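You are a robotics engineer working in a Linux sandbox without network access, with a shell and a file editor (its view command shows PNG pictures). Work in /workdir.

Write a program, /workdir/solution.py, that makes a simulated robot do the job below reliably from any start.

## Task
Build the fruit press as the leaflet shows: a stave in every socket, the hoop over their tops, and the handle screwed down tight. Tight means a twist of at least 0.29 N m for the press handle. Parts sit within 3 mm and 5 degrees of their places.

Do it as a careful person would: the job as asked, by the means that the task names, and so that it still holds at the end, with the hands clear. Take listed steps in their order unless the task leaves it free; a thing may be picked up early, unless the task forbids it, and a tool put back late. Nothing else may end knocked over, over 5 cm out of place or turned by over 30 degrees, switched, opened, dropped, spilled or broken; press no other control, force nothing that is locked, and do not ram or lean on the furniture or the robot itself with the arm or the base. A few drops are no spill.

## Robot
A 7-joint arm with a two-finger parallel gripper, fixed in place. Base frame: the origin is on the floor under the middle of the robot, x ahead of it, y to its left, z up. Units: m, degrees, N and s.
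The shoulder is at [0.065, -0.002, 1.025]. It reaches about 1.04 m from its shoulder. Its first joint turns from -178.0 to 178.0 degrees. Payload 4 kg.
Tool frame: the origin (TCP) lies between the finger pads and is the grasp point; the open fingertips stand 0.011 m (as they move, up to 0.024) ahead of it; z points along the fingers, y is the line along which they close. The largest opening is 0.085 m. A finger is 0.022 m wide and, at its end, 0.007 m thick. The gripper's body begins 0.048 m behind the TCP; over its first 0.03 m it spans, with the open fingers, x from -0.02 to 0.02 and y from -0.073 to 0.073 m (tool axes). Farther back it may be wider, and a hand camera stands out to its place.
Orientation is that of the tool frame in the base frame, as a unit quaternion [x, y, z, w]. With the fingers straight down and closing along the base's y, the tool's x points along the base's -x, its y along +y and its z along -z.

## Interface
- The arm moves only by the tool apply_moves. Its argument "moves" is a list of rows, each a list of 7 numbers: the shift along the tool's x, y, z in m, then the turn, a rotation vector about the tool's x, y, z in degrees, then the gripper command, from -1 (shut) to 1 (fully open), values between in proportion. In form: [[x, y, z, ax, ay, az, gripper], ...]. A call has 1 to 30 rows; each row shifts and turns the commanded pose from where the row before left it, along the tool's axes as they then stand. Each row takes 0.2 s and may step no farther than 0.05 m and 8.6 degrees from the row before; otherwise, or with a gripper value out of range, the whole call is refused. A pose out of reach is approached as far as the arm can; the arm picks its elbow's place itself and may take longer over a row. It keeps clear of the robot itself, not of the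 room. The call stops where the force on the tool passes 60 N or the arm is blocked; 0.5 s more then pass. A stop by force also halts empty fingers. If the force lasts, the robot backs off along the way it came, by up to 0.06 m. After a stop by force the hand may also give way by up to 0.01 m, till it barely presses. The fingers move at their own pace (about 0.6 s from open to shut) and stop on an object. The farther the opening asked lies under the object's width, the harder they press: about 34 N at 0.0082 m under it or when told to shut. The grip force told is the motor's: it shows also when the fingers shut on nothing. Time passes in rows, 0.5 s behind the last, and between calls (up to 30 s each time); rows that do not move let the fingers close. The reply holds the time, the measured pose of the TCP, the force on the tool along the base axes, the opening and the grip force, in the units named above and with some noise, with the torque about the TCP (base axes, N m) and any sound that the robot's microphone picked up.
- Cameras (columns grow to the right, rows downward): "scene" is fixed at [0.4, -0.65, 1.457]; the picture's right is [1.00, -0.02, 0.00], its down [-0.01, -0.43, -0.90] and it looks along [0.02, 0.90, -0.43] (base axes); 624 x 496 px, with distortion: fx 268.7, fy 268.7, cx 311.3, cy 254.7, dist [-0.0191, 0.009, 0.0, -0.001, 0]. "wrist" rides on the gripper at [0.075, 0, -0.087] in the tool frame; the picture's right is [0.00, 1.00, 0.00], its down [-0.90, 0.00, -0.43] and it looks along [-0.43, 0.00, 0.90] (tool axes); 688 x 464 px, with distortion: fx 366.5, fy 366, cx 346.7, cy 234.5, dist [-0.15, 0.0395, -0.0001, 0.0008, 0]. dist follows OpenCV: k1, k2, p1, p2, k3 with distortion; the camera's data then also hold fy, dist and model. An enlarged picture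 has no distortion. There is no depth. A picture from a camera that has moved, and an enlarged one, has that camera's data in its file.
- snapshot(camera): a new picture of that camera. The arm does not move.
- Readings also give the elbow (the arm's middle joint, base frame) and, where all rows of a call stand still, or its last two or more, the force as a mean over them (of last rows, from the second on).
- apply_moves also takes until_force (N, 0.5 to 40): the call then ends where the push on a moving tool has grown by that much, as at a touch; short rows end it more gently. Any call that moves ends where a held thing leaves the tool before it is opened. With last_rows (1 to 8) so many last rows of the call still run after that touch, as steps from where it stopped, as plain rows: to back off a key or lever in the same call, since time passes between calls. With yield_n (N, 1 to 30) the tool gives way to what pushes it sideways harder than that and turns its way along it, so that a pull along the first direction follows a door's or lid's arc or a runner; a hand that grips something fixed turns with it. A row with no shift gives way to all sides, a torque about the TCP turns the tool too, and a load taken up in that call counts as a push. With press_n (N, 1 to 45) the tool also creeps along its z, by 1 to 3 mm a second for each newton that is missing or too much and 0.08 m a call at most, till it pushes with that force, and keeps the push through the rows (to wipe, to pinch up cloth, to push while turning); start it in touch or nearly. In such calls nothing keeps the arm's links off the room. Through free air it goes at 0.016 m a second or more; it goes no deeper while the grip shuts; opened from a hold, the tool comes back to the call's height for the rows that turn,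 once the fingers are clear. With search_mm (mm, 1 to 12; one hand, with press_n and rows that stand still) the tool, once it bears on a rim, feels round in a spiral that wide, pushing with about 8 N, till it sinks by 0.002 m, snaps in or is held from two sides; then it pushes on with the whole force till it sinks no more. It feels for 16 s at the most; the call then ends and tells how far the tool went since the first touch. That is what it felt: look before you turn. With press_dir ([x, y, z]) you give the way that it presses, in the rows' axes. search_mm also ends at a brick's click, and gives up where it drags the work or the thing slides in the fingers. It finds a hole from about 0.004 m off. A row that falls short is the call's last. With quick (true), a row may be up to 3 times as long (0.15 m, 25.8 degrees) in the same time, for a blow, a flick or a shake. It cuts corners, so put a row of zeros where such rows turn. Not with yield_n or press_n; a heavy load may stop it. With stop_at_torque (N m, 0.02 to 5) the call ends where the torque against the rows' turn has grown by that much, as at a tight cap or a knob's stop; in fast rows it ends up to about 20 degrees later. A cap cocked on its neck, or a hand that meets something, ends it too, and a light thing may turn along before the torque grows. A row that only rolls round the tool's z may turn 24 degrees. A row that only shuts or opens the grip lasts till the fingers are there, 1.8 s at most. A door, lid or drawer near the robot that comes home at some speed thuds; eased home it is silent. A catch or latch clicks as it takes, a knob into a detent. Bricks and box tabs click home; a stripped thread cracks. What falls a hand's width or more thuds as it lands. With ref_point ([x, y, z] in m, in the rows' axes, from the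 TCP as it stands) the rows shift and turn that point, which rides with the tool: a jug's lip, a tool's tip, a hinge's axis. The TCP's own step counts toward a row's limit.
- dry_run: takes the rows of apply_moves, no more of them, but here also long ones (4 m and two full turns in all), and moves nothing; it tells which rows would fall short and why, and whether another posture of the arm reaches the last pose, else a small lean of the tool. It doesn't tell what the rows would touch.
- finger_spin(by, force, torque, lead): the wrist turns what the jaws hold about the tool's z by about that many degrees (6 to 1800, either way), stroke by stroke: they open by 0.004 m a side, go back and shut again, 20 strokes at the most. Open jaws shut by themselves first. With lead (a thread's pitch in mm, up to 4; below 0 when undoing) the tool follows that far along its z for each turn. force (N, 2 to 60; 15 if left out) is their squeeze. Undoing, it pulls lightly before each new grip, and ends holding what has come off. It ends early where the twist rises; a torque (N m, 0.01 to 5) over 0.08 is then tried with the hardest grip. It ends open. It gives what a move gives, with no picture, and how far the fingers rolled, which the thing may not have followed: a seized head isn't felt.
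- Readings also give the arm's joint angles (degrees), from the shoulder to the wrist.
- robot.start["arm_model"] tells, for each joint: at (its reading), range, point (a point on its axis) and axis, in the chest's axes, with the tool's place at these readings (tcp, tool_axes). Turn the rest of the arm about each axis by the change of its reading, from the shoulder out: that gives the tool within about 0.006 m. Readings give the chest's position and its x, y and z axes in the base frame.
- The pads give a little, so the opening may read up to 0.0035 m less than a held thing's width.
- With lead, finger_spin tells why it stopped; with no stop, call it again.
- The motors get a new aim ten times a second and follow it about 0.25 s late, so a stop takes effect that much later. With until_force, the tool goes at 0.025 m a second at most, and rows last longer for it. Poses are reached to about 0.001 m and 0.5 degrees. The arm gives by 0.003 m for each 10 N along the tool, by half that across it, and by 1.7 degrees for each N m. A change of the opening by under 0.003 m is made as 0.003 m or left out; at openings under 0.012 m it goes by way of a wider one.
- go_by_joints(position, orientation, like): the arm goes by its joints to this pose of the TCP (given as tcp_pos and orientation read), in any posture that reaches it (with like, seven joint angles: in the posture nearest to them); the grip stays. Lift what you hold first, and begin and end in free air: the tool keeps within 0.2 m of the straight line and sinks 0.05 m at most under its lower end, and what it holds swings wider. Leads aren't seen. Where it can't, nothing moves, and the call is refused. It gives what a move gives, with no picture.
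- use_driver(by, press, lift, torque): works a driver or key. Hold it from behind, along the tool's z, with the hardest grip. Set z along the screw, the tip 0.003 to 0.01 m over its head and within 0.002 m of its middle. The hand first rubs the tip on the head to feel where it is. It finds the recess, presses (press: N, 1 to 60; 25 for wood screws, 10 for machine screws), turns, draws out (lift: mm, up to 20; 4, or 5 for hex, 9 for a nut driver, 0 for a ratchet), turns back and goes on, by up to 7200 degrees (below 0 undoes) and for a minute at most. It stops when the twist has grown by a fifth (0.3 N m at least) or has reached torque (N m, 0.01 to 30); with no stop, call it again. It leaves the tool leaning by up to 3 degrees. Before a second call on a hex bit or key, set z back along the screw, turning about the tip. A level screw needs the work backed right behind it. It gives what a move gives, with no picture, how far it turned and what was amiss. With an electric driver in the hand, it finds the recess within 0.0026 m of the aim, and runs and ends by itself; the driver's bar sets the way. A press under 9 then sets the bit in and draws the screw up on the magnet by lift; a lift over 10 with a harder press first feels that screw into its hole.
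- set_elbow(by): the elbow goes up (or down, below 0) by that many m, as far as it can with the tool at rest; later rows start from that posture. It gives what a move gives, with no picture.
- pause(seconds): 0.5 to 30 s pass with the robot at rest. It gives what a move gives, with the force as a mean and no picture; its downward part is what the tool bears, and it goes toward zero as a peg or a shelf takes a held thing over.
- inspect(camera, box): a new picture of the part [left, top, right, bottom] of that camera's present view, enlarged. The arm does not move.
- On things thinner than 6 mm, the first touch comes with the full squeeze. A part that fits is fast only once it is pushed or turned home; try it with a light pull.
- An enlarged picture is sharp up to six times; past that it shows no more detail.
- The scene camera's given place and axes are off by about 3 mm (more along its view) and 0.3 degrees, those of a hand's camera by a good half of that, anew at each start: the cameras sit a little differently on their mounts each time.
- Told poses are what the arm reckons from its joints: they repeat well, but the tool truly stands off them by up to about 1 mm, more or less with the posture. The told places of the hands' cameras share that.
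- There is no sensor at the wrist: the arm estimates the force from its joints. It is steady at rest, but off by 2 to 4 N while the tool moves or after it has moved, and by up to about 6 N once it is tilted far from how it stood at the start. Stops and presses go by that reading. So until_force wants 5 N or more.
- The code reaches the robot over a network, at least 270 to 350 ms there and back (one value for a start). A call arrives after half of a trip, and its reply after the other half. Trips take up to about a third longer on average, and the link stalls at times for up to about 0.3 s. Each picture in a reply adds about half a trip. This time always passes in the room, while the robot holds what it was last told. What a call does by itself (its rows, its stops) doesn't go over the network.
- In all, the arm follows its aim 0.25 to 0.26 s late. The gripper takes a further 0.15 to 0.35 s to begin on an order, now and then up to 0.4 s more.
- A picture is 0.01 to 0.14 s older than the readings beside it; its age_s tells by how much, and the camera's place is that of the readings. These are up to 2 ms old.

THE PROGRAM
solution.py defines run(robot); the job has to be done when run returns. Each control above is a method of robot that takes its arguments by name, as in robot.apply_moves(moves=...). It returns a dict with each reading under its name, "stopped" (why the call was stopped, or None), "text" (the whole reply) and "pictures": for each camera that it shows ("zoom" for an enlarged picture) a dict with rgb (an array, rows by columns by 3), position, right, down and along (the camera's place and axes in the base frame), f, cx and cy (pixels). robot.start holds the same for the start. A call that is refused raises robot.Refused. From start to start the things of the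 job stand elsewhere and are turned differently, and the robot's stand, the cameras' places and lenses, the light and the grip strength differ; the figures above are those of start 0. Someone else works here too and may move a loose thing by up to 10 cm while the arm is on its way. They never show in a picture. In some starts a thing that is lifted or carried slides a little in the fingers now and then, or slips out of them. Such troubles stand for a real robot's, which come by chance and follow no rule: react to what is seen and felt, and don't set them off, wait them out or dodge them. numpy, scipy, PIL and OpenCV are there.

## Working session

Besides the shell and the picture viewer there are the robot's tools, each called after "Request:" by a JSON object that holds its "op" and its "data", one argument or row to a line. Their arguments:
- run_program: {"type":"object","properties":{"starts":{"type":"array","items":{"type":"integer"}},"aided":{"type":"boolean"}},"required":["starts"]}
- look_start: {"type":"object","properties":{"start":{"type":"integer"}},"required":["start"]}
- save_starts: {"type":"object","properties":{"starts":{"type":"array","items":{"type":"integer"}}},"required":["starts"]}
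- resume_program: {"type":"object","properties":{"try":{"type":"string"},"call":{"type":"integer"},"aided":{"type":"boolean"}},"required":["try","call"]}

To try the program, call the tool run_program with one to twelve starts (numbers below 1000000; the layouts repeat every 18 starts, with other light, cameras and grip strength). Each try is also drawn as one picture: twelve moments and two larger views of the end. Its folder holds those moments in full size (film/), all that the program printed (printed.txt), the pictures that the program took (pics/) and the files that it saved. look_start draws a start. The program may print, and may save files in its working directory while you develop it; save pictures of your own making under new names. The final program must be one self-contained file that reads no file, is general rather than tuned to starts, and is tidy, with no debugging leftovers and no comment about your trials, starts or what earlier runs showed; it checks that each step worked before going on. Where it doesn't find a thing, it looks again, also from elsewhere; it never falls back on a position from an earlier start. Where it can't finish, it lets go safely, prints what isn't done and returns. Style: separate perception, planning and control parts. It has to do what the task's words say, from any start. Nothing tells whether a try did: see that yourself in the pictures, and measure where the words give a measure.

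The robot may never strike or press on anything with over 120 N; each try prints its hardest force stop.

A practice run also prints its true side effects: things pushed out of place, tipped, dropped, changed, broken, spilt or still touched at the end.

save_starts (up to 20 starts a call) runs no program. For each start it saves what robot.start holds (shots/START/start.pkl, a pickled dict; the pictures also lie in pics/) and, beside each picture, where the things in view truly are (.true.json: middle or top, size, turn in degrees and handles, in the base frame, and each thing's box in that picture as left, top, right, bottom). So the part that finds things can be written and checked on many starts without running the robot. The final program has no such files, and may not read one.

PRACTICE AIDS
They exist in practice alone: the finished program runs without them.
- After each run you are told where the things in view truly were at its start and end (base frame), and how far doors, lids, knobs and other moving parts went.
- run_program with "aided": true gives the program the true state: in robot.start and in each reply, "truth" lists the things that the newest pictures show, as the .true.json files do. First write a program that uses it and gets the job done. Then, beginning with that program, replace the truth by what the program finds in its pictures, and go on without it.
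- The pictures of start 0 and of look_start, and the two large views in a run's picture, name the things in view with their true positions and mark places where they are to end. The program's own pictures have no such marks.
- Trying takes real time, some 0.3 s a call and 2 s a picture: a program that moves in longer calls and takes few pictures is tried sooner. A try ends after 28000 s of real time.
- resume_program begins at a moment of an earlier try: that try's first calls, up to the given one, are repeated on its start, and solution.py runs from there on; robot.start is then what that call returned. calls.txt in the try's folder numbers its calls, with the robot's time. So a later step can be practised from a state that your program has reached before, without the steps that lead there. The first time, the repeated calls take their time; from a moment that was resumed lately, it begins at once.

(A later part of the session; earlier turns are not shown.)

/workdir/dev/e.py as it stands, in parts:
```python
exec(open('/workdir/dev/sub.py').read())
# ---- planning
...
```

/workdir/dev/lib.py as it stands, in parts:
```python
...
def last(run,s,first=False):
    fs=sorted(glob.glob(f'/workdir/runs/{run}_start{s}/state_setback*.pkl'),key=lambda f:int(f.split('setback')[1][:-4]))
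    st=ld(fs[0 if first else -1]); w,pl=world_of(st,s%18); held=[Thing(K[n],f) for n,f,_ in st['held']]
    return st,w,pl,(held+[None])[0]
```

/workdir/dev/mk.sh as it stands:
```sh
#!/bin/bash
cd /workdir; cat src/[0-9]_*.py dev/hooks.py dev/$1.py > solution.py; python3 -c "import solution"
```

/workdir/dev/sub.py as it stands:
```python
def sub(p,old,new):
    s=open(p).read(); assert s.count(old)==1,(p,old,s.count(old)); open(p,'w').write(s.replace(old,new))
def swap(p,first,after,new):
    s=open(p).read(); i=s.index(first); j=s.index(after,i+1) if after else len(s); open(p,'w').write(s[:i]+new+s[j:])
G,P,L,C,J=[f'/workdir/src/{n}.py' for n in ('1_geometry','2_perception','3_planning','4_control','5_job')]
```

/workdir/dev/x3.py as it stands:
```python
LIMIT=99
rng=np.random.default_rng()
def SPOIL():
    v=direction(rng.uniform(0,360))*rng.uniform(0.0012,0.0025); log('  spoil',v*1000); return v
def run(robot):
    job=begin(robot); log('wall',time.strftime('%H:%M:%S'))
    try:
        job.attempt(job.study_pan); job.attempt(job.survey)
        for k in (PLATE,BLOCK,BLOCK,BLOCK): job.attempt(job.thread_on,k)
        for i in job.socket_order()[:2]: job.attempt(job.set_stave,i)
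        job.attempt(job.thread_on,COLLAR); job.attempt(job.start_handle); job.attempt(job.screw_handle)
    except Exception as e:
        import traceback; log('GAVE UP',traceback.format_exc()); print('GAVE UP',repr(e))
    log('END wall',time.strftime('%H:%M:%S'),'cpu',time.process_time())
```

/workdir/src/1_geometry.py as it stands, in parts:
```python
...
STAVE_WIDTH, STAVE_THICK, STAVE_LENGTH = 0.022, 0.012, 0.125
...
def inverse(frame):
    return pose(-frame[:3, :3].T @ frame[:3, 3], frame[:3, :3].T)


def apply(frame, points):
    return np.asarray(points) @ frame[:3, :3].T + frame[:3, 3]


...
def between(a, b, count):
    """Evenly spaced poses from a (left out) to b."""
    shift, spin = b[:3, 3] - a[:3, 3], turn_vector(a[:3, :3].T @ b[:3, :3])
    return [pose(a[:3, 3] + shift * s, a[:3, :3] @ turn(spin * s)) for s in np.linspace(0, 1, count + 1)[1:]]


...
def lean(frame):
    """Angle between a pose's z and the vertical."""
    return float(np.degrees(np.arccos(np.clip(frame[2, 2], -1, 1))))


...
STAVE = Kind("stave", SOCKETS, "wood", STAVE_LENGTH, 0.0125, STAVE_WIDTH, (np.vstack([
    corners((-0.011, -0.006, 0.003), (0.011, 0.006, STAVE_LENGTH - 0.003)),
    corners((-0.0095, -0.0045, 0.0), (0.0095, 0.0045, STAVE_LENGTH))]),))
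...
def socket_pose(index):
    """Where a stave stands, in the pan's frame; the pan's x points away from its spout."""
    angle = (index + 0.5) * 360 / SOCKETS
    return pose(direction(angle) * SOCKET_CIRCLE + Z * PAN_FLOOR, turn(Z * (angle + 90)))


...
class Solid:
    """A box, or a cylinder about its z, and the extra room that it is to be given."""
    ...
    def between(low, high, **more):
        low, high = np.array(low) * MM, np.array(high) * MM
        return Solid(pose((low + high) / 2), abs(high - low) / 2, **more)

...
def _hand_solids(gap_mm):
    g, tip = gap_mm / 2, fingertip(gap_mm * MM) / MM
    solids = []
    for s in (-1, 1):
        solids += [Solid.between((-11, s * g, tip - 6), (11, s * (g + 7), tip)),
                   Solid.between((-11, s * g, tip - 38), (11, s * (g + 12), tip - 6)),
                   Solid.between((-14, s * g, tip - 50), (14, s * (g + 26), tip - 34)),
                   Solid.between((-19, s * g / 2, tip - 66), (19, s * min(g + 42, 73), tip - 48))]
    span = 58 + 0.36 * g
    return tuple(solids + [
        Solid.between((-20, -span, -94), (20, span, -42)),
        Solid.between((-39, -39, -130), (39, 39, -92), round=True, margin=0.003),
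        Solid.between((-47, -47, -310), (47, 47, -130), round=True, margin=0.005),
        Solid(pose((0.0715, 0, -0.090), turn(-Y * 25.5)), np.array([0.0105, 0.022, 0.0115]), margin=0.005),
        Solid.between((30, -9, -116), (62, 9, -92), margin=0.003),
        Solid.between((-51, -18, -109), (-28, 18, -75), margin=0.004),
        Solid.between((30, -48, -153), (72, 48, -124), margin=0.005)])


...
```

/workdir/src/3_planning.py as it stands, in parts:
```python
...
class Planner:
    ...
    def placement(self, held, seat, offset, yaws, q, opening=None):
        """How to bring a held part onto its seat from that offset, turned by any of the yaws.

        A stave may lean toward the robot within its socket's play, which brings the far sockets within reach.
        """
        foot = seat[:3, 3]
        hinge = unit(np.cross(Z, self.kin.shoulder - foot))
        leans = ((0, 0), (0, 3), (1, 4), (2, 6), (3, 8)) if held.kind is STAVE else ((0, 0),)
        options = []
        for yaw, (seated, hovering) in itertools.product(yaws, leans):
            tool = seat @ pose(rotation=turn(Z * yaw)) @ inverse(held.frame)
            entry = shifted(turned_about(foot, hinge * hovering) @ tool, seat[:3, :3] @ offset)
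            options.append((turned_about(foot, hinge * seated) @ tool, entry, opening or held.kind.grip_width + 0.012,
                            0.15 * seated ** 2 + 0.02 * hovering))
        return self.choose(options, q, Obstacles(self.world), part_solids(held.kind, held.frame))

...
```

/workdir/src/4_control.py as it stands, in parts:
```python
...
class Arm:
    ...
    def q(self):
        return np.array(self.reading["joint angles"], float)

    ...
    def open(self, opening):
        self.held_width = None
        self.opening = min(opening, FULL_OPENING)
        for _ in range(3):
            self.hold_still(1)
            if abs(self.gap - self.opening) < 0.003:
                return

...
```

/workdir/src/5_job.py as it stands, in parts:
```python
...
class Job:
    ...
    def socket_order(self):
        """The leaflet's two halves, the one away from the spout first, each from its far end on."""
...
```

```bash
cd /workdir && cat src/5_job.py
```

```text
# =====================================================================================
# The job
# =====================================================================================

TIGHT = 0.6


class Job:
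    """Carries the steps out and checks each of them."""

    def __init__(self, robot):
        self.robot = robot
        self.arm = Arm(robot)
        self.eyes = Eyes(robot, self.arm)
        self.kin = Kinematics(robot.start)
        self.world = self.planner = self.held = None

    # ---- getting about and looking

    def travel(self, goal):
        """Takes the hand through free air to an Approach's entry."""
        if goal is None:
            raise Setback("no pose within reach is clear")
        for _ in range(4):
            solids = hand_solids(self.arm.gap) + (part_solids(self.held.kind, self.held.frame) if self.held else ())
            stops = self.planner.route(self.arm.q, goal, solids, self.held is not None)
            if stops is None or not self.planner.allowed(goal.q):
                break
            try:
                for tool, q in stops:
                    self.swing(tool, q)
                return
            except self.robot.Refused:
                log("refused", q)  #DEV
                self.planner.barred.append(q)
        raise Setback("no clear way was found")

    def swing(self, tool, q, splits=3):
        """One straight move of the joints; one that the robot refuses is made in halves."""
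        try:
            if self.arm.by_joints(tool, q):
                raise Setback("the arm was stopped on its way")
        except self.robot.Refused:
            log("  split", self.arm.q, q)  #DEV
            if not splits:
                raise
            halfway = (self.arm.q + q) / 2
            self.swing(self.kin.chain(halfway)[0], halfway, splits - 1)
            self.swing(tool, q, splits - 1)

    def in_hand(self):
        return Thing(self.held.kind, self.arm.tool @ self.held.frame)

    def look(self):
        """Takes a wide picture and brings the list of loose parts up to date. Gives it and the parts in it."""
        view = self.eyes.wide()
        hidden = view.hidden(self.world.press_pieces() + (self.in_hand().pieces() if self.held else []))
        things = find_things(view, self.world.table, hidden)
        self.world.take_in(view, hidden, things)
        show("look", view, things, hidden)  #DEV
        return view, things

    def look_at(self, point, distance):
        self.travel(self.planner.viewpoint(point, distance, self.arm.q, self.arm.gap))
        return self.look()

    def study_pan(self):
        """Finds the pan, and measures it and the hand camera's mounting from several sides."""
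        middle = spot_pan(self.eyes.scene())
        if middle is None:
            middle = spot_pan(self.eyes.wide())
        if middle is None:
            raise Setback("the pan was not found")
        self.world = World(pose(middle - Z * (RIM_TOP - 0.03)))
        self.planner = Planner(self.kin, self.world)
        away = bearing(middle - self.kin.shoulder)
        side = 1 if self.arm.q[6] > 0 else -1
        wides, closes = [], []
        for headings, distance, slant in (((125, 105, 45), 0.42, 0), ((90, 70), 0.33, 35), ((0,), 0.38, 10),
                                          ((-90, -70), 0.33, 35), ((-90, -70, -45), 0.33, 0)):
            rim = apply(self.world.pan, Z * RIM_TOP)
            plans = (self.planner.viewpoint(rim, distance, self.arm.q, self.arm.gap, None, [away + side * heading], slant)
                     for heading in headings)
            self.travel(next(filter(None, plans), None))
            self.arm.hold_still(1)
            wide = self.eyes.wide()
            if not wides:
                around = np.vstack([circle(r, 0, 200) for r in np.arange(0.12, 0.3, 0.02)])
                around = apply(self.world.pan, around[around @ direction(away) < 0.05])
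                self.eyes.white = white_balance(wide.picture, wide.project(around))
            pan = find_pan(wide)
            if pan is None:
                raise Setback("the pan was not recognised")
            self.world.pan = pan
            wides.append(wide)
            closes.append(self.eyes.enlarged(wide, apply(pan, circle(PAN_RADIUS, RIM_TOP))))
        self.eyes.mount, pan = calibrate(closes, self.world.pan)
        for view in wides + closes:
            view.remount(self.eyes.mount)
        self.world.pan = face_spout(wides, pan)
        self.world.leaflet = find_leaflet(wides, pan)
        log("mount", self.eyes.mount, "pan", P(self.world.pan), "leaflet", None if self.world.leaflet is None else P(self.world.leaflet), "white", self.eyes.white)  #DEV
        for view in closes:  #DEV
            log("  view", P(fit_pan(view, self.world.pan, spread=(5, 5, 5, 2))[0]))  #DEV

    def survey(self):
        """Looks over the table on both sides of the pan."""
        pan = self.world.pan[:3, 3]
        back = direction(bearing(pan)) if self.world.leaflet is None else self.world.leaflet[:3, 0]
        for left, behind in ((0.38, 0.03), (0.38, -0.16), (0.0, -0.2), (-0.36, -0.16), (-0.36, 0.06)):
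            self.look_at(pan + np.cross(Z, back) * left + back * behind, 0.48)
        if self.world.area is None:
            self.world.note_area()
        log("loose", [(t.kind.name, t.middle[:2].round(3).tolist()) for t in self.world.loose])  #DEV

    def pan_in(self, view, guess, reach=0.003):
        """The pan's pose as a picture shows it near a guess, and the number of edges that bear it out."""
        in_front = self.world.press_pieces(guess)[1:] + (self.in_hand().pieces() if self.held else [])
        pan, share, count = fit_pan(view, guess, reach, in_front, spread=(10, 10, 0.001, 3))
        log("  pan", (pan - guess)[:3, 3] * 1000, round(wrap(bearing(pan[:3, 0]) - bearing(guess[:3, 0])), 2), round(share, 2), count)  #DEV
        return pan, count if share > 0.6 and count > 25 else 0

    def locate_pan(self):
        """Looks at the pan from a little way off; if it has moved, measures it anew from two sides."""
        world, found, views = self.world, [], []
        away = bearing(world.pan[:3, 3] - self.kin.shoulder)
        for headings in (None, [away + 90, away + 60], [away - 90, away - 60]):
            rim = apply(world.pan, Z * RIM_TOP)
            self.travel(self.planner.viewpoint(rim, 0.38, self.arm.q, self.arm.gap, self.held, headings, 25))
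            views.append(self.eyes.wide())
            show("pan", views[-1], (), None, world.pan)  #DEV
            pan, count = self.pan_in(views[-1], world.pan)
            if count and headings is None and apart(pan, world.pan) < 0.0025:
                return views[-1]
            middle = None if count else spot_pan(views[-1])
            if middle is not None:
                middle = views[-1].on_level(views[-1].project(middle), rim[2]) - Z * RIM_TOP
                pan, count = max((self.pan_in(views[-1], pose(middle, turn(Z * yaw) @ world.pan[:3, :3]), 0.012)
                                  for yaw in range(-15, 15, 5)), key=lambda fit: fit[1])
            if not count:
                raise Setback("the pan was not found again")
            world.pan = pan
            found.append(pan)
        world.pan = face_spout(views, rigid(np.mean(found[1:], 0)), world.built_pieces())

    def check_hold(self, view):
        """Measures how the held part sits in the fingers."""
        frame, share = fit_hold(view, self.held)
        pads, d = Z * (fingertip(self.arm.gap) - 0.01), frame @ inverse(self.held.frame)  #DEV
        log("  hold", (apply(d, pads) - pads) * 1000, turn_vector(d[:3, :3]), round(share, 2))  #DEV
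        show("hold", view, [Thing(self.held.kind, view.tool @ frame)], None, self.world.pan)  #DEV
        if share > 0.6:
            self.held = Thing(self.held.kind, frame)
        return share > 0.6

    # ---- taking, bringing and letting go

    def easiest(self, things, tilts):
        """The grasp and the thing that cost least, those near the press first; or None."""
        plans = [(self.planner.grasp(thing, tilts, self.arm.q), thing) for thing in things]
        return min([pair for pair in plans if pair[0]], default=None,
                   key=lambda pair: pair[0].cost + 6 * apart(pair[1].frame, self.world.pan))

    def take(self, kind, tilts):
        """Picks up a loose part of a kind with one of the tilts, moving it to a handier place first if need be."""
        if not self.world.of_kind(kind):
            self.survey()
        for _ in range(2):
            choice = self.easiest(self.world.of_kind(kind), tilts)
            if choice:
                return self.pick_up(*choice)
            choice = self.easiest(self.world.of_kind(kind), Planner.ANY_TILT)
            if choice is None:
                break
            self.pick_up(*choice)
            self.put_down(self.planner.handier_place(self.held, choice[1].frame[:3, :3], tilts, self.arm.q))
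        raise Setback(f"no {kind.name} can be taken")

    def pick_up(self, plan, thing):
        """Goes to a part, looks whether it is still there, and lifts it."""
        kind = thing.kind
        if plan is None:
            raise Setback(f"the {kind.name} cannot be taken")
        log("take", kind.name, (thing.middle * 1000).round(), "tilt", round(180 - lean(plan.tool)), "q", plan.q.round(), "cost", round(plan.cost, 1))  #DEV
        if abs(self.arm.opening - plan.opening) > 0.002:
            self.arm.open(plan.opening)
        self.travel(plan)
        view, things = self.look()
        hidden = view.hidden(self.world.press_pieces())
        seen, share = sighting(view, kind, thing.frame, hidden, 0.006)
        log("  seen", (seen.middle - thing.middle) * 1000, turn_vector(seen.frame[:3, :3] @ thing.frame[:3, :3].T)[2].round(1), round(share, 2))  #DEV
        show("seen", view, [seen], view.hidden())  #DEV
        self.world.forget(thing)
        rivals = [sighting(view, kind, t.frame, hidden, 0.002)[1] for t in things
                  if same_part(t, seen) and np.linalg.norm(t.middle - seen.middle) > 0.004]
        tool = seen.frame @ inverse(thing.frame) @ plan.tool
        if share < max([0.55] + rivals) or Obstacles(self.world).room(tool, hand_solids(plan.opening)) < 0:
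            log("  rivals", rivals, Obstacles(self.world).room(tool, hand_solids(plan.opening)))  #DEV
            self.look_at(thing.middle, 0.42)
            raise Setback(f"the {kind.name} does not lie as it did")
        above = shifted(tool, plan.entry[:3, 3] - plan.tool[:3, 3])
        stopped = self.arm.line(shifted(above, -Z * 0.02), tool, speed=0.025, until_force=10)
        width = STAVE_THICK if kind is STAVE and abs(tool[:3, 1] @ seen.frame[:3, 1]) > 0.7 else kind.grip_width
        if stopped or not self.arm.grip(width):
            self.arm.open(plan.opening)
            self.arm.line(above)
            self.look_at(thing.middle, 0.3)
            raise Setback(f"the fingers missed the {kind.name}")
        frame = inverse(self.arm.aim) @ seen.frame
        if kind is not HOOP:
            frame = shifted(frame, -Y * apply(frame, kind.middle)[1])
        self.held = Thing(kind, frame)
        self.arm.rise(0.04)

    def put_down(self, plan):
        """Sets the held part on the table as planned, and draws the hand back."""
        self.travel(plan)
        thing = Thing(self.held.kind, plan.tool @ self.held.frame)
        log("put", P(thing.frame), "q", plan.q.round(), "cost", round(plan.cost, 1))  #DEV
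        self.check_hold(self.look()[0])
        if self.lower(thing.frame, [(0.006, 0.025), (-0.001, 0.008)], 6) > 0.005:
            self.arm.rise(0.03)
            raise Setback(f"the {thing.kind.name} met something before the table")
        self.release(plan.opening)
        self.world.loose.append(thing)
        self.arm.line(shifted(self.arm.aim @ pose(-Z * 0.04), Z * 0.04))

    def bring(self, seat, offset, yaws, opening=None):
        """Carries the held part to an offset from a seat in the pan's frame, and checks pan and hold there.

        Gives the seat in the base frame, turned by the chosen one of the yaws, and the opening to let go with.
        """
        world = self.world
        for located in (False, True):
            plan = self.planner.placement(self.held, world.pan @ seat, offset, yaws, self.arm.q, opening)
            self.travel(plan)
            log("bring", self.held.kind.name, "q", plan.q.round(), "cost", round(plan.cost, 1))  #DEV
            chosen = plan.tool @ self.held.frame
            view = self.eyes.wide()
            self.check_hold(view)
            pan, count = self.pan_in(view, world.pan)
            if count > 70 and apart(pan, world.pan) < 0.0025:
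                return pan @ inverse(world.pan) @ chosen, plan.opening
            in_front = self.in_hand().pieces() + [apply(world.pan, PAN_PIECES[1])]
            if located or (count <= 70 and wood_in_place(view, world.press_parts(), in_front)):
                return chosen, plan.opening
            self.locate_pan()

    def release(self, opening):
        self.arm.open(opening)
        self.held = None

    def over(self, seat, height):
        """The tool pose that holds the part at a height over a seat."""
        return shifted(seat, Z * height) @ inverse(self.held.frame)

    def height_over(self, seat):
        return (self.in_hand().frame - seat)[2, 3]

    def lower(self, seat, legs, force):
        """Lowers the held part toward a seat by (height, speed) legs, until it bears. Gives the height left."""
        heights, speeds = zip(*legs)
        self.arm.line(*[self.over(seat, height) for height in heights], speed=speeds, until_force=force)
        log("  down", P(inverse(seat) @ self.in_hand().frame), self.arm.force)  #DEV
        return self.height_over(seat)

    def fit_in(self, seat, legs, force, home):
        """Lowers the held part to less than home over its seat, feeling for the way wherever it bears before that.

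        Gives the height left. Where it finds no way, it lifts the part off again.
        """
        hover = self.arm.aim[2, 3]
        seat = shifted(seat, SPOIL())  #DEV
        height = self.lower(seat, legs, force)
        for _ in range(4):
            if not home < height < legs[0][0]:
                break
            self.arm.feel_in(9)
            log("  felt", P(inverse(seat) @ self.in_hand().frame), (self.in_hand().frame - seat)[:3, 3] * 1000, self.arm.force)  #DEV
            if self.height_over(seat) > height - 0.0015:
                break
            seat = shifted(seat, (self.in_hand().frame - seat)[:3, 3] * [1, 1, 0])
            self.arm.rise(0.003, speed=0.02)
            log("  eased", (self.arm.aim - self.arm.tool)[:3, 3] * 1000, self.arm.force)  #DEV
            height = self.lower(seat, legs[-1:], force)
        if height > home:
            self.arm.rise(hover - self.arm.aim[2, 3], speed=0.05)
            raise Setback(f"the {self.held.kind.name} did not go home")
        return height

    # ---- the steps

    def thread_on(self, kind):
        """Lowers a plate, block or collar down the spindle onto what is there."""
        place = pose(Z * self.world.stack_height())
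        top = SPINDLE_TOP - place[2, 3]
        if self.held is None:
            tilts = (0, 15, 30, 36, 42, 50, 56, 62)
            self.take(kind, self.planner.usable_tilts(kind, self.world.pan @ place, top + 0.02, tilts, self.arm.q))
        seat, opening = self.bring(place, Z * (top + 0.02), Planner.HEADINGS)
        self.fit_in(seat, [(top + 0.005, 0.025), (-0.003, 0.01)], 7, 0.004)
        self.release(opening)
        self.world.built.append(Thing(kind, place))
        self.arm.line(self.arm.aim @ pose(-Z * 0.07))
        log("  clear", (self.arm.aim - self.arm.tool)[:3, 3] * 1000)  #DEV

    def set_stave(self, index):
        """Stands a stave on its end, takes it again by its top and puts it into a socket."""
        def standing():
            return [t for t in self.world.of_kind(STAVE) if lean(t.frame) < 20]

        if self.held is None and not standing():
            self.take(STAVE, {35: 0.0, 30: 0.1, 40: 0.1, 25: 0.4, 45: 0.3, 52: 0.8})
            if self.held.frame[0, 2] > 0:
                self.held = Thing(STAVE, self.held.frame @ turned_about(STAVE.middle, X * 180))
        if self.held is not None and self.held.frame[2, 2] > -0.93:
            self.put_down(self.planner.standing_place(self.held, self.arm.q))
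        if self.held is None:
            self.pick_up(self.planner.grasp(standing()[0], {}, self.arm.q), standing()[0])
        depth = RING_TOP - PAN_FLOOR
        log("socket", index)  #DEV
        seat, opening = self.bring(socket_pose(index), Z * (depth + 0.014) - Y * 0.022, (0, 180), STAVE_THICK + 0.01)
        self.fit_in(seat, [(depth + 0.004, 0.025), (-0.004, 0.01)], 10, 0.008)
        self.release(opening)
        self.world.built.append(Thing(STAVE, socket_pose(index)))
        self.arm.rise(0.04)

    def lay_hoop(self):
        """Lays the hoop over the staves' tops."""
        place = pose(Z * HOOP_SEAT)
        rise = SPINDLE_TOP + 0.018 - HOOP_SEAT
        if self.held is None:
            tilts = (20, 30, 40, 50, 58)
            self.take(HOOP, self.planner.usable_tilts(HOOP, self.world.pan @ place, rise, tilts, self.arm.q))
        seat, opening = self.bring(place, Z * rise, Planner.HEADINGS, HOOP.grip_width + 0.008)
        self.fit_in(seat, [(0.022, 0.025), (-0.003, 0.006)], 8, 0.003)
        self.release(opening)
        self.world.built.append(Thing(HOOP, place))
        self.arm.line(self.arm.aim @ pose(-Z * 0.07), speed=0.06)
        show("after", self.eyes.wide(), self.world.press_parts()[-1:], None, self.world.pan)  #DEV

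    def start_handle(self):
        """Sets the handle on the spindle's thread and gives it its first half turn."""
        world = self.world
        place = pose(Z * world.stack_height())
        top = SPINDLE_TOP - place[2, 3]
        if self.held is None:
            self.take(HANDLE, {0: 0.0})
        heading = bearing(world.pan[:3, 3] - self.kin.shoulder) + 90
        yaw = heading - bearing(attitude(0) @ self.held.frame[:3, 0]) - bearing(world.pan[:3, 0])
        seat, _ = self.bring(place, Z * (top + 0.02), [yaw])
        height = self.fit_in(seat, [(top + 0.004, 0.025), (0.004, 0.005)], 5, THREAD_LENGTH + 0.004)
        self.arm.roll(180, 6, THREAD_PITCH, self.held.frame @ pose(rotation=turn(X * 180)), stop_at_torque=0.4)
        log("  started", P(inverse(seat) @ self.in_hand().frame), self.arm.force)  #DEV
        yaw = bearing(self.in_hand().frame[:3, 0]) - bearing(world.pan[:3, 0])
        self.release(HANDLE.grip_width + 0.012)
        world.built.append(Thing(HANDLE, pose(place[:3, 3] + Z * (height - THREAD_PITCH / 2), turn(Z * yaw))))
        self.arm.rise(0.03)

    def grip_handle(self):
        """Winds the wrist back above the handle on the spindle, and takes it by its hub."""
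        world, arm = self.world, self.arm
        handle = world.press_parts()[-1]
        away = bearing(world.pan[:3, 3] - self.kin.shoulder)
        heading = away + 90 + wrap(bearing(handle.frame[:3, 0]) - away - 90 + 40, 180) - 40
        tool = pinch(handle.middle, heading, 0, HANDLE.grip_width, handle.frame[2, 3] + 0.005)
        back = (heading - bearing(arm.aim[:3, 0]) + 20) % 360 - 20
        if abs(back) > 1:
            arm.roll(back, 23)
        if arm.line(shifted(tool, Z * 0.024), tool, speed=0.025, until_force=8) or not arm.grip(HANDLE.grip_width):
            arm.open(HANDLE.grip_width + 0.012)
            arm.line(shifted(tool, Z * 0.03))
            raise Setback("the fingers missed the handle's hub")
        return heading - away + 90

    def screw_handle(self):
        """Turns the handle down, stroke by stroke, until it twice withstands the tightening torque."""
        world, arm = self.world, self.arm
        for _ in range(16):
            stroke = self.grip_handle()
            before = arm.aim
            tight = (arm.roll(stroke, 12, THREAD_PITCH * stroke / 360, stop_at_torque=0.25)
                     and arm.roll(50, 2, stop_at_torque=TIGHT) and arm.roll(44, 2, stop_at_torque=TIGHT))
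            turned = (bearing(before[:3, 0]) - bearing(arm.aim[:3, 0]) + 10) % 360 - 10
            frame = turned_about(np.zeros(3), -Z * turned) @ world.built[-1].frame
            frame[2, 3] = max(frame[2, 3] - THREAD_PITCH * turned / 360, world.stack_height())
            world.built[-1].frame = frame
            log("  stroke", round(turned), tight, P(frame), arm.force, (arm.aim - arm.tool)[:3, 3] * 1000, arm.q)  #DEV
            if tight: show("tight", self.eyes.wide(), world.press_parts()[-1:], None, world.pan)  #DEV
            arm.open(HANDLE.grip_width + 0.012)
            arm.rise(0.028)
            if tight:
                return
        raise Setback("the handle did not get tight")

    def socket_order(self):
        """The leaflet's two halves, the one away from the spout first, each from its far end on."""
        order = []
        for half in ([9, 10, 11, 0, 1, 2], [3, 4, 5, 6, 7, 8]):
            source = np.mean([t.middle for t in self.world.of_kind(STAVE)], 0) + self.kin.shoulder
            ends = [np.linalg.norm(apply(self.world.pan, socket_pose(i)[:3, 3]) - source / 2) for i in half]
            order += half if ends[0] > ends[-1] else half[::-1]
        return order

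    def attempt(self, step, *args):
        """Carries a step out, trying it again after a setback."""
        for _ in range(5):
            try:
                step(*args)
                mark(self, f"{len(self.world.built):02d}")  #DEV
                return
            except (Setback, self.robot.Refused) as setback:
                trouble = setback
                log("SETBACK", step.__name__, setback)  #DEV
                mark(self, f"setback{_S['n']}")  #DEV
            if isinstance(trouble, Slipped) and self.held is not None:
                place = self.in_hand().middle
                self.held = None
                self.arm.open(0.05)
                self.look_at(np.r_[place[:2], self.world.table], 0.45)
        raise trouble

    def build(self):
        self.attempt(self.study_pan)
        self.attempt(self.survey)
        for kind in (PLATE, BLOCK, BLOCK, BLOCK):
            self.attempt(self.thread_on, kind)
        for index in self.socket_order():
            if len(self.world.built) >= LIMIT: return  #DEV
            self.attempt(self.set_stave, index)
        self.attempt(self.lay_hoop)
        self.attempt(self.thread_on, COLLAR)
        self.attempt(self.start_handle)
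        self.attempt(self.screw_handle)
        self.arm.rise(0.05)
```

```bash
cd /workdir && cat > dev/t.py <<'EOF'
exec(open('/workdir/dev/lib.py').read())
for s in (0,8,11,12):
    st,w,pl,held=last('019',s); w.built=[t for t in w.built if t.kind is not STAVE]; out=[]
    print(s,'pan',w.pan[:3,3],np.linalg.norm((w.pan[:3,3]-pl.kin.shoulder)[:2]),'shoulder',pl.kin.shoulder,pl.kin.upper,pl.kin.fore,pl.kin.hand,pl.kin.low,pl.kin.high)
    print(held.frame)
    for idx in range(12):
        seat=w.pan@socket_pose(idx)
        p=pl.placement(held,seat,Z*0.032-Y*0.022,(0,180),st['q'],0.022)
        tool=seat@inverse(held.frame)
        wrist=tool[:3,3]-pl.kin.hand*tool[:3,2]-pl.kin.shoulder
        print('  ',idx,round(np.linalg.norm(wrist),4),None if p is None else (round(lean(p.tool@held.frame)),round(lean(p.entry@held.frame)),p.q.round(),round(p.cost,2)))
EOF
python3 dev/t.py
```

```text
0 pan [0.6  0.34 0.74] 0.6419995045574229 shoulder [0.06 0.   1.02] 0.4207339420583987 0.3144065679975531 0.30950016155084636 [-165. -116. -165.   12. -160. -111. -163.] [165. 116. 165. 139. 160. 111. 163.]
[[-1.   -0.   -0.   -0.  ]
 [-0.    1.   -0.    0.  ]
 [-0.    0.   -1.    0.13]
 [ 0.    0.    0.    1.  ]]
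   0 0.6429 (0, 0, array([39., 45.,  0., 58.,  0., 77., 24.]), np.float64(1.32))
   1 0.6196 (1, 4, array([36., 35.,  0., 76.,  0., 65., 57.]), np.float64(1.35))
   2 0.6113 (1, 4, array([32., 34.,  0., 78., -0., 64., 91.]), np.float64(1.37))
   3 0.6209 (1, 4, array([ 28.,  36.,   0.,  75.,  -0.,  65., -54.]), np.float64(1.46))
   4 0.6452 (0, 0, array([ 25.,  45.,   0.,  57.,   0.,  78., -22.]), np.float64(1.44))
   5 0.6764 (0, 0, array([25., 53.,  0., 41.,  0., 86.,  9.]), np.float64(1.31))
   6 0.706 (0, 3, array([26., 57.,  0., 33., -0., 87., 37.]), np.float64(1.45))
   7 0.7265 (1, 4, array([29., 63.,  0., 19., -0., 94., 65.]), np.float64(3.03))
   8 0.7335 None
   9 0.7254 (1, 4, array([ 36.,  63.,   0.,  21.,   0.,  93., -62.]), np.float64(3.02))
   10 0.7039 (0, 3, array([ 38.,  56.,   0.,  34.,   0.,  86., -35.]), np.float64(1.47))
   11 0.6739 (0, 0, array([40., 52.,  0., 43.,  0., 85., -6.]), np.float64(1.25))
8 pan [0.67 0.17 0.74] 0.627569745179897 shoulder [ 0.06 -0.    1.02] 0.4208196169381841 0.31442681183385107 0.30950016155084636 [-165. -116. -165.   12. -160. -111. -163.] [165. 116. 165. 139. 160. 111. 163.]
[[-1.    0.   -0.   -0.  ]
 [ 0.    1.   -0.    0.  ]
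 [-0.    0.   -1.    0.13]
 [ 0.    0.    0.    1.  ]]
   0 0.7028 (0, 3, array([ 20.,  57.,   0.,  33.,   0.,  87., -50.]), np.float64(1.94))
   1 0.6767 (0, 3, array([ 23.,  50.,   0.,  48.,   0.,  79., -22.]), np.float64(1.69))
   2 0.6453 (0, 3, array([23., 42.,  0., 62.,  0., 72.,  7.]), np.float64(1.5))
   3 0.6168 (1, 4, array([22., 36.,  0., 75.,  0., 65., 39.]), np.float64(1.18))
   4 0.5997 (1, 4, array([18., 32.,  0., 81.,  0., 62., 73.]), np.float64(1.06))
   5 0.5998 (1, 4, array([ 13.,  32.,   0.,  81.,  -0.,  62., 108.]), np.float64(1.19))
   6 0.617 (1, 4, array([  9.,  36.,   0.,  75.,  -0.,  65., -39.]), np.float64(1.3))
   7 0.6455 (0, 3, array([ 7., 42.,  0., 62., -0., 72., -7.]), np.float64(1.52))
   8 0.677 (0, 3, array([ 8., 50.,  0., 48., -0., 79., 23.]), np.float64(1.66))
   9 0.703 (0, 3, array([10., 57.,  0., 32., -0., 87., 50.]), np.float64(1.9))
   10 0.7176 (0, 3, array([14., 63.,  0., 19., -0., 95., 77.]), np.float64(2.65))
   11 0.7175 (0, 3, array([ 17.,  63.,   0.,  19.,   0.,  94., 103.]), np.float64(2.67))
11 pan [0.43 0.49 0.74] 0.6161792541624783 shoulder [0.06 0.   1.02] 0.42077951471049546 0.31435879182870013 0.30950042003202516 [-165. -116. -165.   12. -160. -111. -163.] [165. 116. 165. 139. 160. 111. 163.]
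[[ 1.   -0.    0.    0.  ]
 [-0.   -1.   -0.    0.  ]
 [-0.    0.   -1.    0.13]
 [ 0.    0.    0.    1.  ]]
   0 0.7083 (0, 3, array([ 54.,  60.,   0.,  26.,   0.,  91., -85.]), np.float64(2.17))
   1 0.698 (0, 3, array([ 58.,  56.,   0.,  34.,   0.,  86., -58.]), np.float64(1.86))
   2 0.675 (0, 3, array([ 60.,  50.,   0.,  48.,   0.,  79., -31.]), np.float64(1.69))
   3 0.6444 (0, 3, array([61., 43.,  0., 62.,  0., 73., -2.]), np.float64(1.55))
   4 0.6141 (1, 4, array([60., 36.,  0., 75.,  0., 65., 29.]), np.float64(1.35))
   5 0.5927 (1, 4, array([57., 32.,  0., 82.,  0., 62., 62.]), np.float64(1.19))
   6 0.5872 (1, 4, array([ 52.,  31.,   0.,  84.,  -0.,  61., -83.]), np.float64(1.12))
   7 0.5994 (1, 4, array([ 48.,  33.,   0.,  80.,  -0.,  63., -49.]), np.float64(1.12))
   8 0.6253 (1, 4, array([ 46.,  38.,   0.,  71.,  -0.,  67., -16.]), np.float64(1.38))
   9 0.6567 (0, 3, array([45., 45.,  0., 56., -0., 75., 14.]), np.float64(1.56))
   10 0.6851 (0, 3, array([47., 52.,  0., 42., -0., 82., 42.]), np.float64(1.75))
   11 0.7037 (0, 3, array([50., 58.,  0., 30., -0., 89., 69.]), np.float64(1.99))
12 pan [0.52 0.45 0.74] 0.6402719816180812 shoulder [0.06 0.   1.02] 0.42072637188557593 0.3143855276567291 0.30950001615508843 [-165. -116. -165.   12. -160. -111. -163.] [165. 116. 165. 139. 160. 111. 163.]
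[[-1.   -0.    0.    0.  ]
 [-0.    1.   -0.    0.  ]
 [ 0.    0.   -1.    0.13]
 [ 0.    0.    0.    1.  ]]
   0 0.7293 (1, 4, array([ 47.,  66.,   0.,  15.,   0.,  96., -76.]), np.float64(4.09))
   1 0.7143 (0, 3, array([ 50.,  61.,   0.,  25.,   0.,  91., -49.]), np.float64(2.3))
   2 0.688 (0, 3, array([ 52.,  52.,   0.,  44.,   0.,  81., -22.]), np.float64(1.71))
   3 0.6564 (0, 3, array([52., 44.,  0., 59.,  0., 74.,  8.]), np.float64(1.53))
   4 0.628 (1, 4, array([51., 37.,  0., 72.,  0., 66., 40.]), np.float64(1.23))
   5 0.6112 (1, 4, array([47., 34.,  0., 78.,  0., 64., 73.]), np.float64(1.12))
   6 0.6116 (1, 4, array([ 42.,  34.,   0.,  78.,  -0.,  64., -72.]), np.float64(1.17))
   7 0.6291 (1, 4, array([ 39.,  38.,   0.,  72.,  -0.,  66., -38.]), np.float64(1.25))
   8 0.6578 (0, 3, array([37., 45.,  0., 59., -0., 74., -7.]), np.float64(1.5))
   9 0.6893 (0, 3, array([37., 52.,  0., 43., -0., 82., 23.]), np.float64(1.68))
   10 0.7153 (0, 3, array([40., 61.,  0., 25., -0., 91., 51.]), np.float64(2.32))
   11 0.7297 (1, 4, array([43., 66.,  0., 14., -0., 96., 77.]), np.float64(4.14))
```

```bash
cd /workdir && cat > dev/ed.py <<'EOF'
exec(open('/workdir/dev/sub.py').read())
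sub(G,'''                   Solid.between((-19, s * g / 2, tip - 66), (19, s * min(g + 42, 73), tip - 48))]
''','''                   Solid.between((-19, s * g / 2, tip - 66), (19, s * min(g + 39.5, 73), tip - 48))]
''')
sub(L,"leans = ((0, 0), (0, 3), (1, 4), (2, 6), (3, 8))","leans = ((0, 0), (0, 3), (1, 5), (2, 6), (2.5, 8))")
sub(L,"0.15 * seated ** 2 + 0.02 * hovering","0.7 * seated + 0.03 * hovering")
sub(J,"(0, 180), STAVE_THICK + 0.01)","(0, 180), STAVE_THICK + 0.008)")
EOF
python3 dev/ed.py; sed -i 's/st\[.q.\],0.022)/st["q"],0.020)/; /print(held.frame)/d' dev/t.py; python3 dev/t.py | grep -v "(0, 0," | cut -c1-110
```

```text
0 pan [0.6  0.34 0.74] 0.6419995045574229 shoulder [0.06 0.   1.02] 0.4207339420583987 0.3144065679975531 0.30
   6 0.706 (0, 3, array([26., 57.,  0., 33., -0., 87., 37.]), np.float64(1.35))
   7 0.7265 (1, 5, array([29., 61.,  0., 25., -0., 89., 65.]), np.float64(3.2))
   8 0.7335 (2, 6, array([32., 61.,  0., 24.,  0., 89., 91.]), np.float64(4.25))
   9 0.7254 (1, 5, array([ 36.,  60.,   0.,  26.,   0.,  89., -62.]), np.float64(3.23))
   10 0.7039 (0, 3, array([ 38.,  56.,   0.,  34.,   0.,  86., -35.]), np.float64(1.38))
8 pan [0.67 0.17 0.74] 0.627569745179897 shoulder [ 0.06 -0.    1.02] 0.4208196169381841 0.31442681183385107 0
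   0 0.7028 (0, 3, array([ 20.,  57.,   0.,  33.,   0.,  87., -50.]), np.float64(1.85))
   1 0.6767 (0, 3, array([ 23.,  50.,   0.,  48.,   0.,  79., -22.]), np.float64(1.59))
   8 0.677 (0, 3, array([ 8., 50.,  0., 48., -0., 79., 23.]), np.float64(1.57))
   9 0.703 (0, 3, array([10., 57.,  0., 32., -0., 87., 50.]), np.float64(1.8))
   10 0.7176 (0, 3, array([14., 63.,  0., 19., -0., 95., 77.]), np.float64(2.56))
   11 0.7175 (0, 3, array([ 17.,  63.,   0.,  19.,   0.,  94., 103.]), np.float64(2.58))
11 pan [0.43 0.49 0.74] 0.6161792541624783 shoulder [0.06 0.   1.02] 0.42077951471049546 0.31435879182870013 0
   0 0.7083 (0, 3, array([ 54.,  60.,   0.,  26.,   0.,  91., -85.]), np.float64(2.07))
   1 0.698 (0, 3, array([ 58.,  56.,   0.,  34.,   0.,  86., -58.]), np.float64(1.77))
   2 0.675 (0, 3, array([ 60.,  50.,   0.,  48.,   0.,  79., -31.]), np.float64(1.6))
   9 0.6567 (0, 3, array([45., 45.,  0., 56., -0., 75., 14.]), np.float64(1.47))
   10 0.6851 (0, 3, array([47., 52.,  0., 42., -0., 82., 42.]), np.float64(1.66))
   11 0.7037 (0, 3, array([50., 58.,  0., 30., -0., 89., 69.]), np.float64(1.9))
12 pan [0.52 0.45 0.74] 0.6402719816180812 shoulder [0.06 0.   1.02] 0.42072637188557593 0.3143855276567291 0.
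   0 0.7293 (1, 5, array([ 47.,  62.,   0.,  22.,   0.,  91., -76.]), np.float64(4.06))
   1 0.7143 (0, 3, array([ 50.,  61.,   0.,  25.,   0.,  91., -49.]), np.float64(2.2))
   2 0.688 (0, 3, array([ 52.,  52.,   0.,  44.,   0.,  81., -22.]), np.float64(1.61))
   9 0.6893 (0, 3, array([37., 52.,  0., 43., -0., 82., 23.]), np.float64(1.59))
   10 0.7153 (0, 3, array([40., 61.,  0., 25., -0., 91., 51.]), np.float64(2.23))
   11 0.7297 (1, 5, array([43., 62.,  0., 22., -0., 91., 77.]), np.float64(4.08))
```

```bash
cd /workdir && python3 - <<'EOF'
s=open('dev/x3.py').read()
s=s.replace("job.socket_order()[:2]","sorted(range(12),key=lambda i:-np.linalg.norm(apply(job.world.pan,socket_pose(i)[:3,3])-job.kin.shoulder))[:2]")
open('dev/x3.py','w').write(s)
EOF
dev/mk.sh x3
```

```text
(no output)
```

Request:
{"op": "run_program", "data": {
  "starts": [0,2,8,9,12,3]
}}

```text
start 0: the program ran to its end; ended at 52 s after 43 calls; force stops 0; side effects: none; picture: runs/020_start0/film.png
truly, at the start (base frame, m): fruit press pan middle [0.612, 0.333, 0.843], turned 48.0 degrees; pressing plate middle [0.769, 0.22, 0.755], turned -46.0 degrees; pressing block middle [0.586, 0.124, 0.758], turned 15.0 degrees; pressing block middle [0.646, 0.038, 0.758], turned 32.0 degrees; pressing block middle [0.684, 0.168, 0.758], turned 115.0 degrees; thrust collar middle [0.378, 0.278, 0.746], turned -49.0 degrees; oak stave middle [0.418, 0.396, 0.746], turned -48.0 degrees; oak stave middle [0.331, 0.376, 0.746], turned -43.0 degrees; oak stave middle [0.282, 0.477, 0.746], turned -50.0 degrees; oak stave middle [0.216, 0.479, 0.746], turned -41.0 degrees; oak stave middle [0.214, 0.55, 0.746], turned -39.0 degrees; oak stave middle [0.168, 0.69, 0.746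], turned -57.0 degrees; oak stave middle [0.507, 0.541, 0.746], turned -27.0 degrees; oak stave middle [0.422, 0.556, 0.746], turned -48.0 degrees; oak stave middle [0.399, 0.606, 0.746], turned -49.0 degrees; oak stave middle [0.352, 0.62, 0.746], turned -44.0 degrees
truly, at the end (base frame, m): fruit press pan middle [0.612, 0.333, 0.843], turned 48.0 degrees; pressing plate middle [0.769, 0.22, 0.755], turned -46.0 degrees; pressing block middle [0.586, 0.124, 0.758], turned 15.0 degrees; pressing block middle [0.646, 0.038, 0.758], turned 32.0 degrees; pressing block middle [0.684, 0.168, 0.758], turned 115.0 degrees; thrust collar middle [0.378, 0.278, 0.746], turned -49.0 degrees; oak stave middle [0.418, 0.396, 0.746], turned -48.0 degrees; oak stave middle [0.331, 0.376, 0.746], turned -43.0 degrees; oak stave middle [0.282, 0.477, 0.746], turned -50.0 degrees; oak stave middle [0.216, 0.479, 0.746], turned -41.0 degrees; oak stave middle [0.507, 0.541, 0.746], turned -27.0 degrees; oak stave middle [0.422, 0.556, 0.746], turned -48.0 degrees; basket hoop middle [0.92, 0.146, 0.75], turned -50.0 degrees; press handle middle [0.443, 0.212, 0.754], turned -41.0 degrees; fruit press leaflet middle [0.723, 0.613, 0.873], turned -38.0 degrees
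GAVE UP Setback('the pan was not recognised')

start 2: the program ran to its end; ended at 696 s after 257 calls; force stops 0; side effects: none; picture: runs/020_start2/film.png
truly, at the start (base frame, m): fruit press pan middle [0.581, 0.014, 0.843], turned -88.0 degrees; pressing plate middle [0.495, -0.181, 0.755], turned 37.0 degrees; pressing block middle [0.505, -0.378, 0.758], turned 158.0 degrees; pressing block middle [0.398, -0.355, 0.758], turned -87.0 degrees; pressing block middle [0.365, -0.242, 0.758], turned -136.0 degrees; thrust collar middle [0.467, -0.286, 0.746], turned -100.0 degrees; oak stave middle [0.424, 0.181, 0.746], turned -86.0 degrees; oak stave middle [0.439, 0.235, 0.746], turned -82.0 degrees; oak stave middle [0.404, 0.301, 0.746], turned -90.0 degrees; oak stave middle [0.448, 0.354, 0.746], turned -93.0 degrees; oak stave middle [0.435, 0.402, 0.746], turned -95.0 degrees; oak stave middle [0.523, 0.523, 0.746], turned -100.0 degrees; oak stave middle [0.612, 0.167, 0.746], turned -89.0 degrees; oak stave middle [0.582, 0.228, 0.746], turned -83.0 degrees; oak stave middle [0.582, 0.276, 0.746], turned -92.0 degrees; oak stave middle [0.653, 0.326, 0.746], turned -84.0 degrees
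truly, at the end (base frame, m): fruit press pan middle [0.581, 0.014, 0.843], turned -88.0 degrees; pressing plate middle [0.593, 0.015, 0.795], turned 80.0 degrees; pressing block middle [0.592, 0.015, 0.864], turned -89.0 degrees; pressing block middle [0.592, 0.015, 0.9], turned -41.0 degrees; pressing block middle [0.593, 0.015, 0.828], turned -80.0 degrees; thrust collar middle [0.592, 0.014, 0.924], turned -76.0 degrees; oak stave middle [0.424, 0.181, 0.746], turned -86.0 degrees; oak stave middle [0.439, 0.235, 0.746], turned -82.0 degrees; oak stave middle [0.404, 0.301, 0.746], turned -90.0 degrees; oak stave middle [0.448, 0.354, 0.746], turned -93.0 degrees; oak stave middle [0.435, 0.402, 0.746], turned -95.0 degrees; oak stave middle [0.523, 0.523, 0.746], turned -100.0 degrees; oak stave middle [0.612, 0.167, 0.746], turned -89.0 degrees; oak stave middle [0.655, 0.001, 0.842], turned 77.0 degrees; oak stave middle [0.654, 0.034, 0.842], turned 107.0 degrees; oak stave middle [0.653, 0.326, 0.746], turned -84.0 degrees
GAVE UP Setback("the fingers missed the handle's hub")

start 8: the program ran to its end; ended at 495 s after 225 calls; force stops 0; side effects: none; picture: runs/020_start8/film.png
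truly, at the start (base frame, m): fruit press pan middle [0.656, 0.158, 0.843], turned -44.0 degrees; pressing plate middle [0.872, 0.072, 0.755], turned -15.0 degrees; pressing block middle [0.746, -0.135, 0.758], turned -152.0 degrees; pressing block middle [0.855, -0.12, 0.758], turned 79.0 degrees; pressing block middle [0.788, -0.049, 0.758], turned 82.0 degrees; thrust collar middle [0.674, -0.04, 0.746], turned -15.0 degrees; oak stave middle [0.504, 0.2, 0.746], turned -41.0 degrees; oak stave middle [0.418, 0.203, 0.746], turned -44.0 degrees; oak stave middle [0.415, 0.272, 0.746], turned -47.0 degrees; oak stave middle [0.389, 0.308, 0.746], turned -44.0 degrees; oak stave middle [0.329, 0.316, 0.746], turned -36.0 degrees; oak stave middle [0.281, 0.381, 0.746], turned -53.0 degrees; oak stave middle [0.634, 0.334, 0.746], turned -55.0 degrees; oak stave middle [0.551, 0.325, 0.746], turned -49.0 degrees; oak stave middle [0.53, 0.387, 0.746], turned -51.0 degrees; oak stave middle [0.488, 0.414, 0.746], turned -41.0 degrees
truly, at the end (base frame, m): fruit press pan middle [0.656, 0.158, 0.843], turned -44.0 degrees; pressing plate middle [0.665, 0.168, 0.795], turned 26.0 degrees; pressing block middle [0.665, 0.166, 0.828], turned -106.0 degrees; pressing block middle [0.665, 0.168, 0.9], turned 150.0 degrees; pressing block middle [0.664, 0.166, 0.864], turned 109.0 degrees; thrust collar middle [0.665, 0.167, 0.924], turned 21.0 degrees; oak stave middle [0.72, 0.199, 0.842], turned 120.0 degrees; oak stave middle [0.418, 0.203, 0.746], turned -44.0 degrees; oak stave middle [0.415, 0.272, 0.746], turned -47.0 degrees; oak stave middle [0.389, 0.308, 0.746], turned -44.0 degrees; oak stave middle [0.329, 0.316, 0.746], turned -36.0 degrees; oak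 stave middle [0.281, 0.381, 0.746], turned -53.0 degrees; oak stave middle [0.634, 0.334, 0.746], turned -55.0 degrees; oak stave middle [0.728, 0.167, 0.842], turned 91.0 degrees; oak stave middle [0.53, 0.387, 0.746], turned -51.0 degrees; oak stave middle [0.488, 0.414, 0.746], turned -41.0 degrees
GAVE UP Setback("the fingers missed the handle's hub")

start 9: the program ran to its end; ended at 606 s after 243 calls; force stops 0; side effects: none; picture: runs/020_start9/film.png
truly, at the start (base frame, m): fruit press pan middle [0.488, 0.324, 0.843], turned -52.0 degrees; pressing plate middle [0.675, 0.221, 0.755], turned -40.0 degrees; pressing block middle [0.51, 0.111, 0.758], turned 17.0 degrees; pressing block middle [0.652, 0.064, 0.758], turned -32.0 degrees; pressing block middle [0.727, 0.008, 0.758], turned 32.0 degrees; thrust collar middle [0.719, 0.103, 0.746], turned -96.0 degrees; oak stave middle [0.261, 0.323, 0.746], turned -42.0 degrees; oak stave middle [0.232, 0.362, 0.746], turned -40.0 degrees; oak stave middle [0.194, 0.403, 0.746], turned -42.0 degrees; oak stave middle [0.171, 0.445, 0.746], turned -42.0 degrees; oak stave middle [0.112, 0.465, 0.746], turned -46.0 degrees; oak stave middle [0.065, 0.515, 0.746], turned -73.0 degrees; oak stave middle [0.385, 0.437, 0.746], turned -36.0 degrees; oak stave middle [0.398, 0.532, 0.746], turned -40.0 degrees; oak stave middle [0.323, 0.533, 0.746], turned -50.0 degrees; oak stave middle [0.28, 0.571, 0.746], turned -46.0 degrees
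truly, at the end (base frame, m): fruit press pan middle [0.489, 0.324, 0.843], turned -52.0 degrees; pressing plate middle [0.498, 0.331, 0.795], turned -3.0 degrees; pressing block middle [0.497, 0.332, 0.828], turned 6.0 degrees; pressing block middle [0.498, 0.332, 0.864], turned -16.0 degrees; pressing block middle [0.499, 0.332, 0.9], turned 67.0 degrees; thrust collar middle [0.498, 0.332, 0.924], turned -63.0 degrees; oak stave middle [0.261, 0.323, 0.746], turned -42.0 degrees; oak stave middle [0.232, 0.362, 0.746], turned -40.0 degrees; oak stave middle [0.194, 0.403, 0.746], turned -42.0 degrees; oak stave middle [0.171, 0.445, 0.746], turned -42.0 degrees; oak stave middle [0.112, 0.465, 0.746], turned -46.0 degrees; oak stave middle [0.065, 0.515, 0.746], turned -73.0 degrees; oak stave middle [0.385, 0.437, 0.746], turned -36.0 degrees; oak stave middle [0.536, 0.382, 0.842], turned 143.0 degrees; oak stave middle [0.557, 0.356, 0.842], turned 113.0 degrees; oak stave middle [0.28, 0.571, 0.746], turned -46.0 degrees
GAVE UP Setback("the fingers missed the handle's hub")

start 12: the program ran to its end; ended at 48 s after 40 calls; force stops 0; side effects: none; picture: runs/020_start12/film.png
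truly, at the start (base frame, m): fruit press pan middle [0.507, 0.442, 0.843], turned -45.0 degrees; pressing plate middle [0.715, 0.373, 0.755], turned -56.0 degrees; pressing block middle [0.401, 0.236, 0.758], turned 165.0 degrees; pressing block middle [0.674, 0.141, 0.758], turned 126.0 degrees; pressing block middle [0.794, 0.004, 0.758], turned -33.0 degrees; thrust collar middle [0.549, 0.226, 0.746], turned 37.0 degrees; oak stave middle [0.301, 0.432, 0.746], turned -52.0 degrees; oak stave middle [0.277, 0.481, 0.746], turned -46.0 degrees; oak stave middle [0.245, 0.515, 0.746], turned -51.0 degrees; oak stave middle [0.199, 0.544, 0.746], turned -50.0 degrees; oak stave middle [0.145, 0.563, 0.746], turned -46.0 degrees; oak stave middle [0.117, 0.599, 0.746], turned -51.0 degrees; oak stave middle [0.426, 0.556, 0.746], turned -50.0 degrees; oak stave middle [0.39, 0.594, 0.746], turned -43.0 degrees; oak stave middle [0.351, 0.638, 0.746], turned -45.0 degrees; oak stave middle [0.314, 0.675, 0.746], turned -43.0 degrees
truly, at the end (base frame, m): fruit press pan middle [0.507, 0.442, 0.843], turned -45.0 degrees; pressing plate middle [0.715, 0.373, 0.755], turned -56.0 degrees; pressing block middle [0.401, 0.236, 0.758], turned 165.0 degrees; pressing block middle [0.674, 0.141, 0.758], turned 126.0 degrees; pressing block middle [0.794, 0.004, 0.758], turned -33.0 degrees; thrust collar middle [0.549, 0.226, 0.746], turned 37.0 degrees; oak stave middle [0.301, 0.432, 0.746], turned -52.0 degrees; oak stave middle [0.277, 0.481, 0.746], turned -46.0 degrees; oak stave middle [0.245, 0.515, 0.746], turned -51.0 degrees; oak stave middle [0.199, 0.544, 0.746], turned -50.0 degrees; oak stave middle [0.145, 0.563, 0.746], turned -46.0 degrees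; oak stave middle [0.117, 0.599, 0.746], turned -51.0 degrees; oak stave middle [0.426, 0.556, 0.746], turned -50.0 degrees; oak stave middle [0.39, 0.594, 0.746], turned -43.0 degrees; oak stave middle [0.351, 0.638, 0.746], turned -45.0 degrees; oak stave middle [0.314, 0.675, 0.746], turned -43.0 degrees
GAVE UP Setback('the pan was not recognised')

start 3: the program ran to its end; ended at 551 s after 238 calls; force stops 0; side effects: none; picture: runs/020_start3/film.png
truly, at the start (base frame, m): fruit press pan middle [0.631, 0.01, 0.843], turned -88.0 degrees; pressing plate middle [0.585, -0.183, 0.755], turned 95.0 degrees; pressing block middle [0.468, -0.395, 0.758], turned 59.0 degrees; pressing block middle [0.43, -0.149, 0.758], turned 144.0 degrees; pressing block middle [0.438, -0.234, 0.758], turned 143.0 degrees; thrust collar middle [0.435, -0.317, 0.746], turned 12.0 degrees; oak stave middle [0.49, 0.174, 0.746], turned -117.0 degrees; oak stave middle [0.475, 0.238, 0.746], turned -90.0 degrees; oak stave middle [0.493, 0.287, 0.746], turned -88.0 degrees; oak stave middle [0.483, 0.343, 0.746], turned -82.0 degrees; oak stave middle [0.478, 0.403, 0.746], turned -87.0 degrees; oak stave middle [0.464, 0.474, 0.746], turned -94.0 degrees; oak stave middle [0.687, 0.163, 0.746], turned -74.0 degrees; oak stave middle [0.639, 0.243, 0.746], turned -96.0 degrees; oak stave middle [0.64, 0.295, 0.746], turned -98.0 degrees; oak stave middle [0.638, 0.344, 0.746], turned -92.0 degrees
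truly, at the end (base frame, m): fruit press pan middle [0.631, 0.01, 0.843], turned -88.0 degrees; pressing plate middle [0.644, 0.011, 0.795], turned 77.0 degrees; pressing block middle [0.644, 0.01, 0.9], turned 120.0 degrees; pressing block middle [0.642, 0.011, 0.864], turned 115.0 degrees; pressing block middle [0.644, 0.011, 0.828], turned 146.0 degrees; thrust collar middle [0.643, 0.011, 0.924], turned 34.0 degrees; oak stave middle [0.706, -0.004, 0.842], turned -103.0 degrees; oak stave middle [0.475, 0.238, 0.746], turned -90.0 degrees; oak stave middle [0.493, 0.287, 0.746], turned -88.0 degrees; oak stave middle [0.483, 0.343, 0.746], turned -82.0 degrees; oak stave middle [0.478, 0.403, 0.746], turned -87.0 degrees; oak stave middle [0.464, 0.474, 0.746], turned -94.0 degrees; oak stave middle [0.687, 0.163, 0.746], turned -74.0 degrees; oak stave middle [0.704, 0.029, 0.842], turned -72.0 degrees; oak stave middle [0.64, 0.295, 0.746], turned -98.0 degrees; oak stave middle [0.638, 0.344, 0.746], turned -92.0 degrees
GAVE UP Setback("the fingers missed the handle's hub")
```

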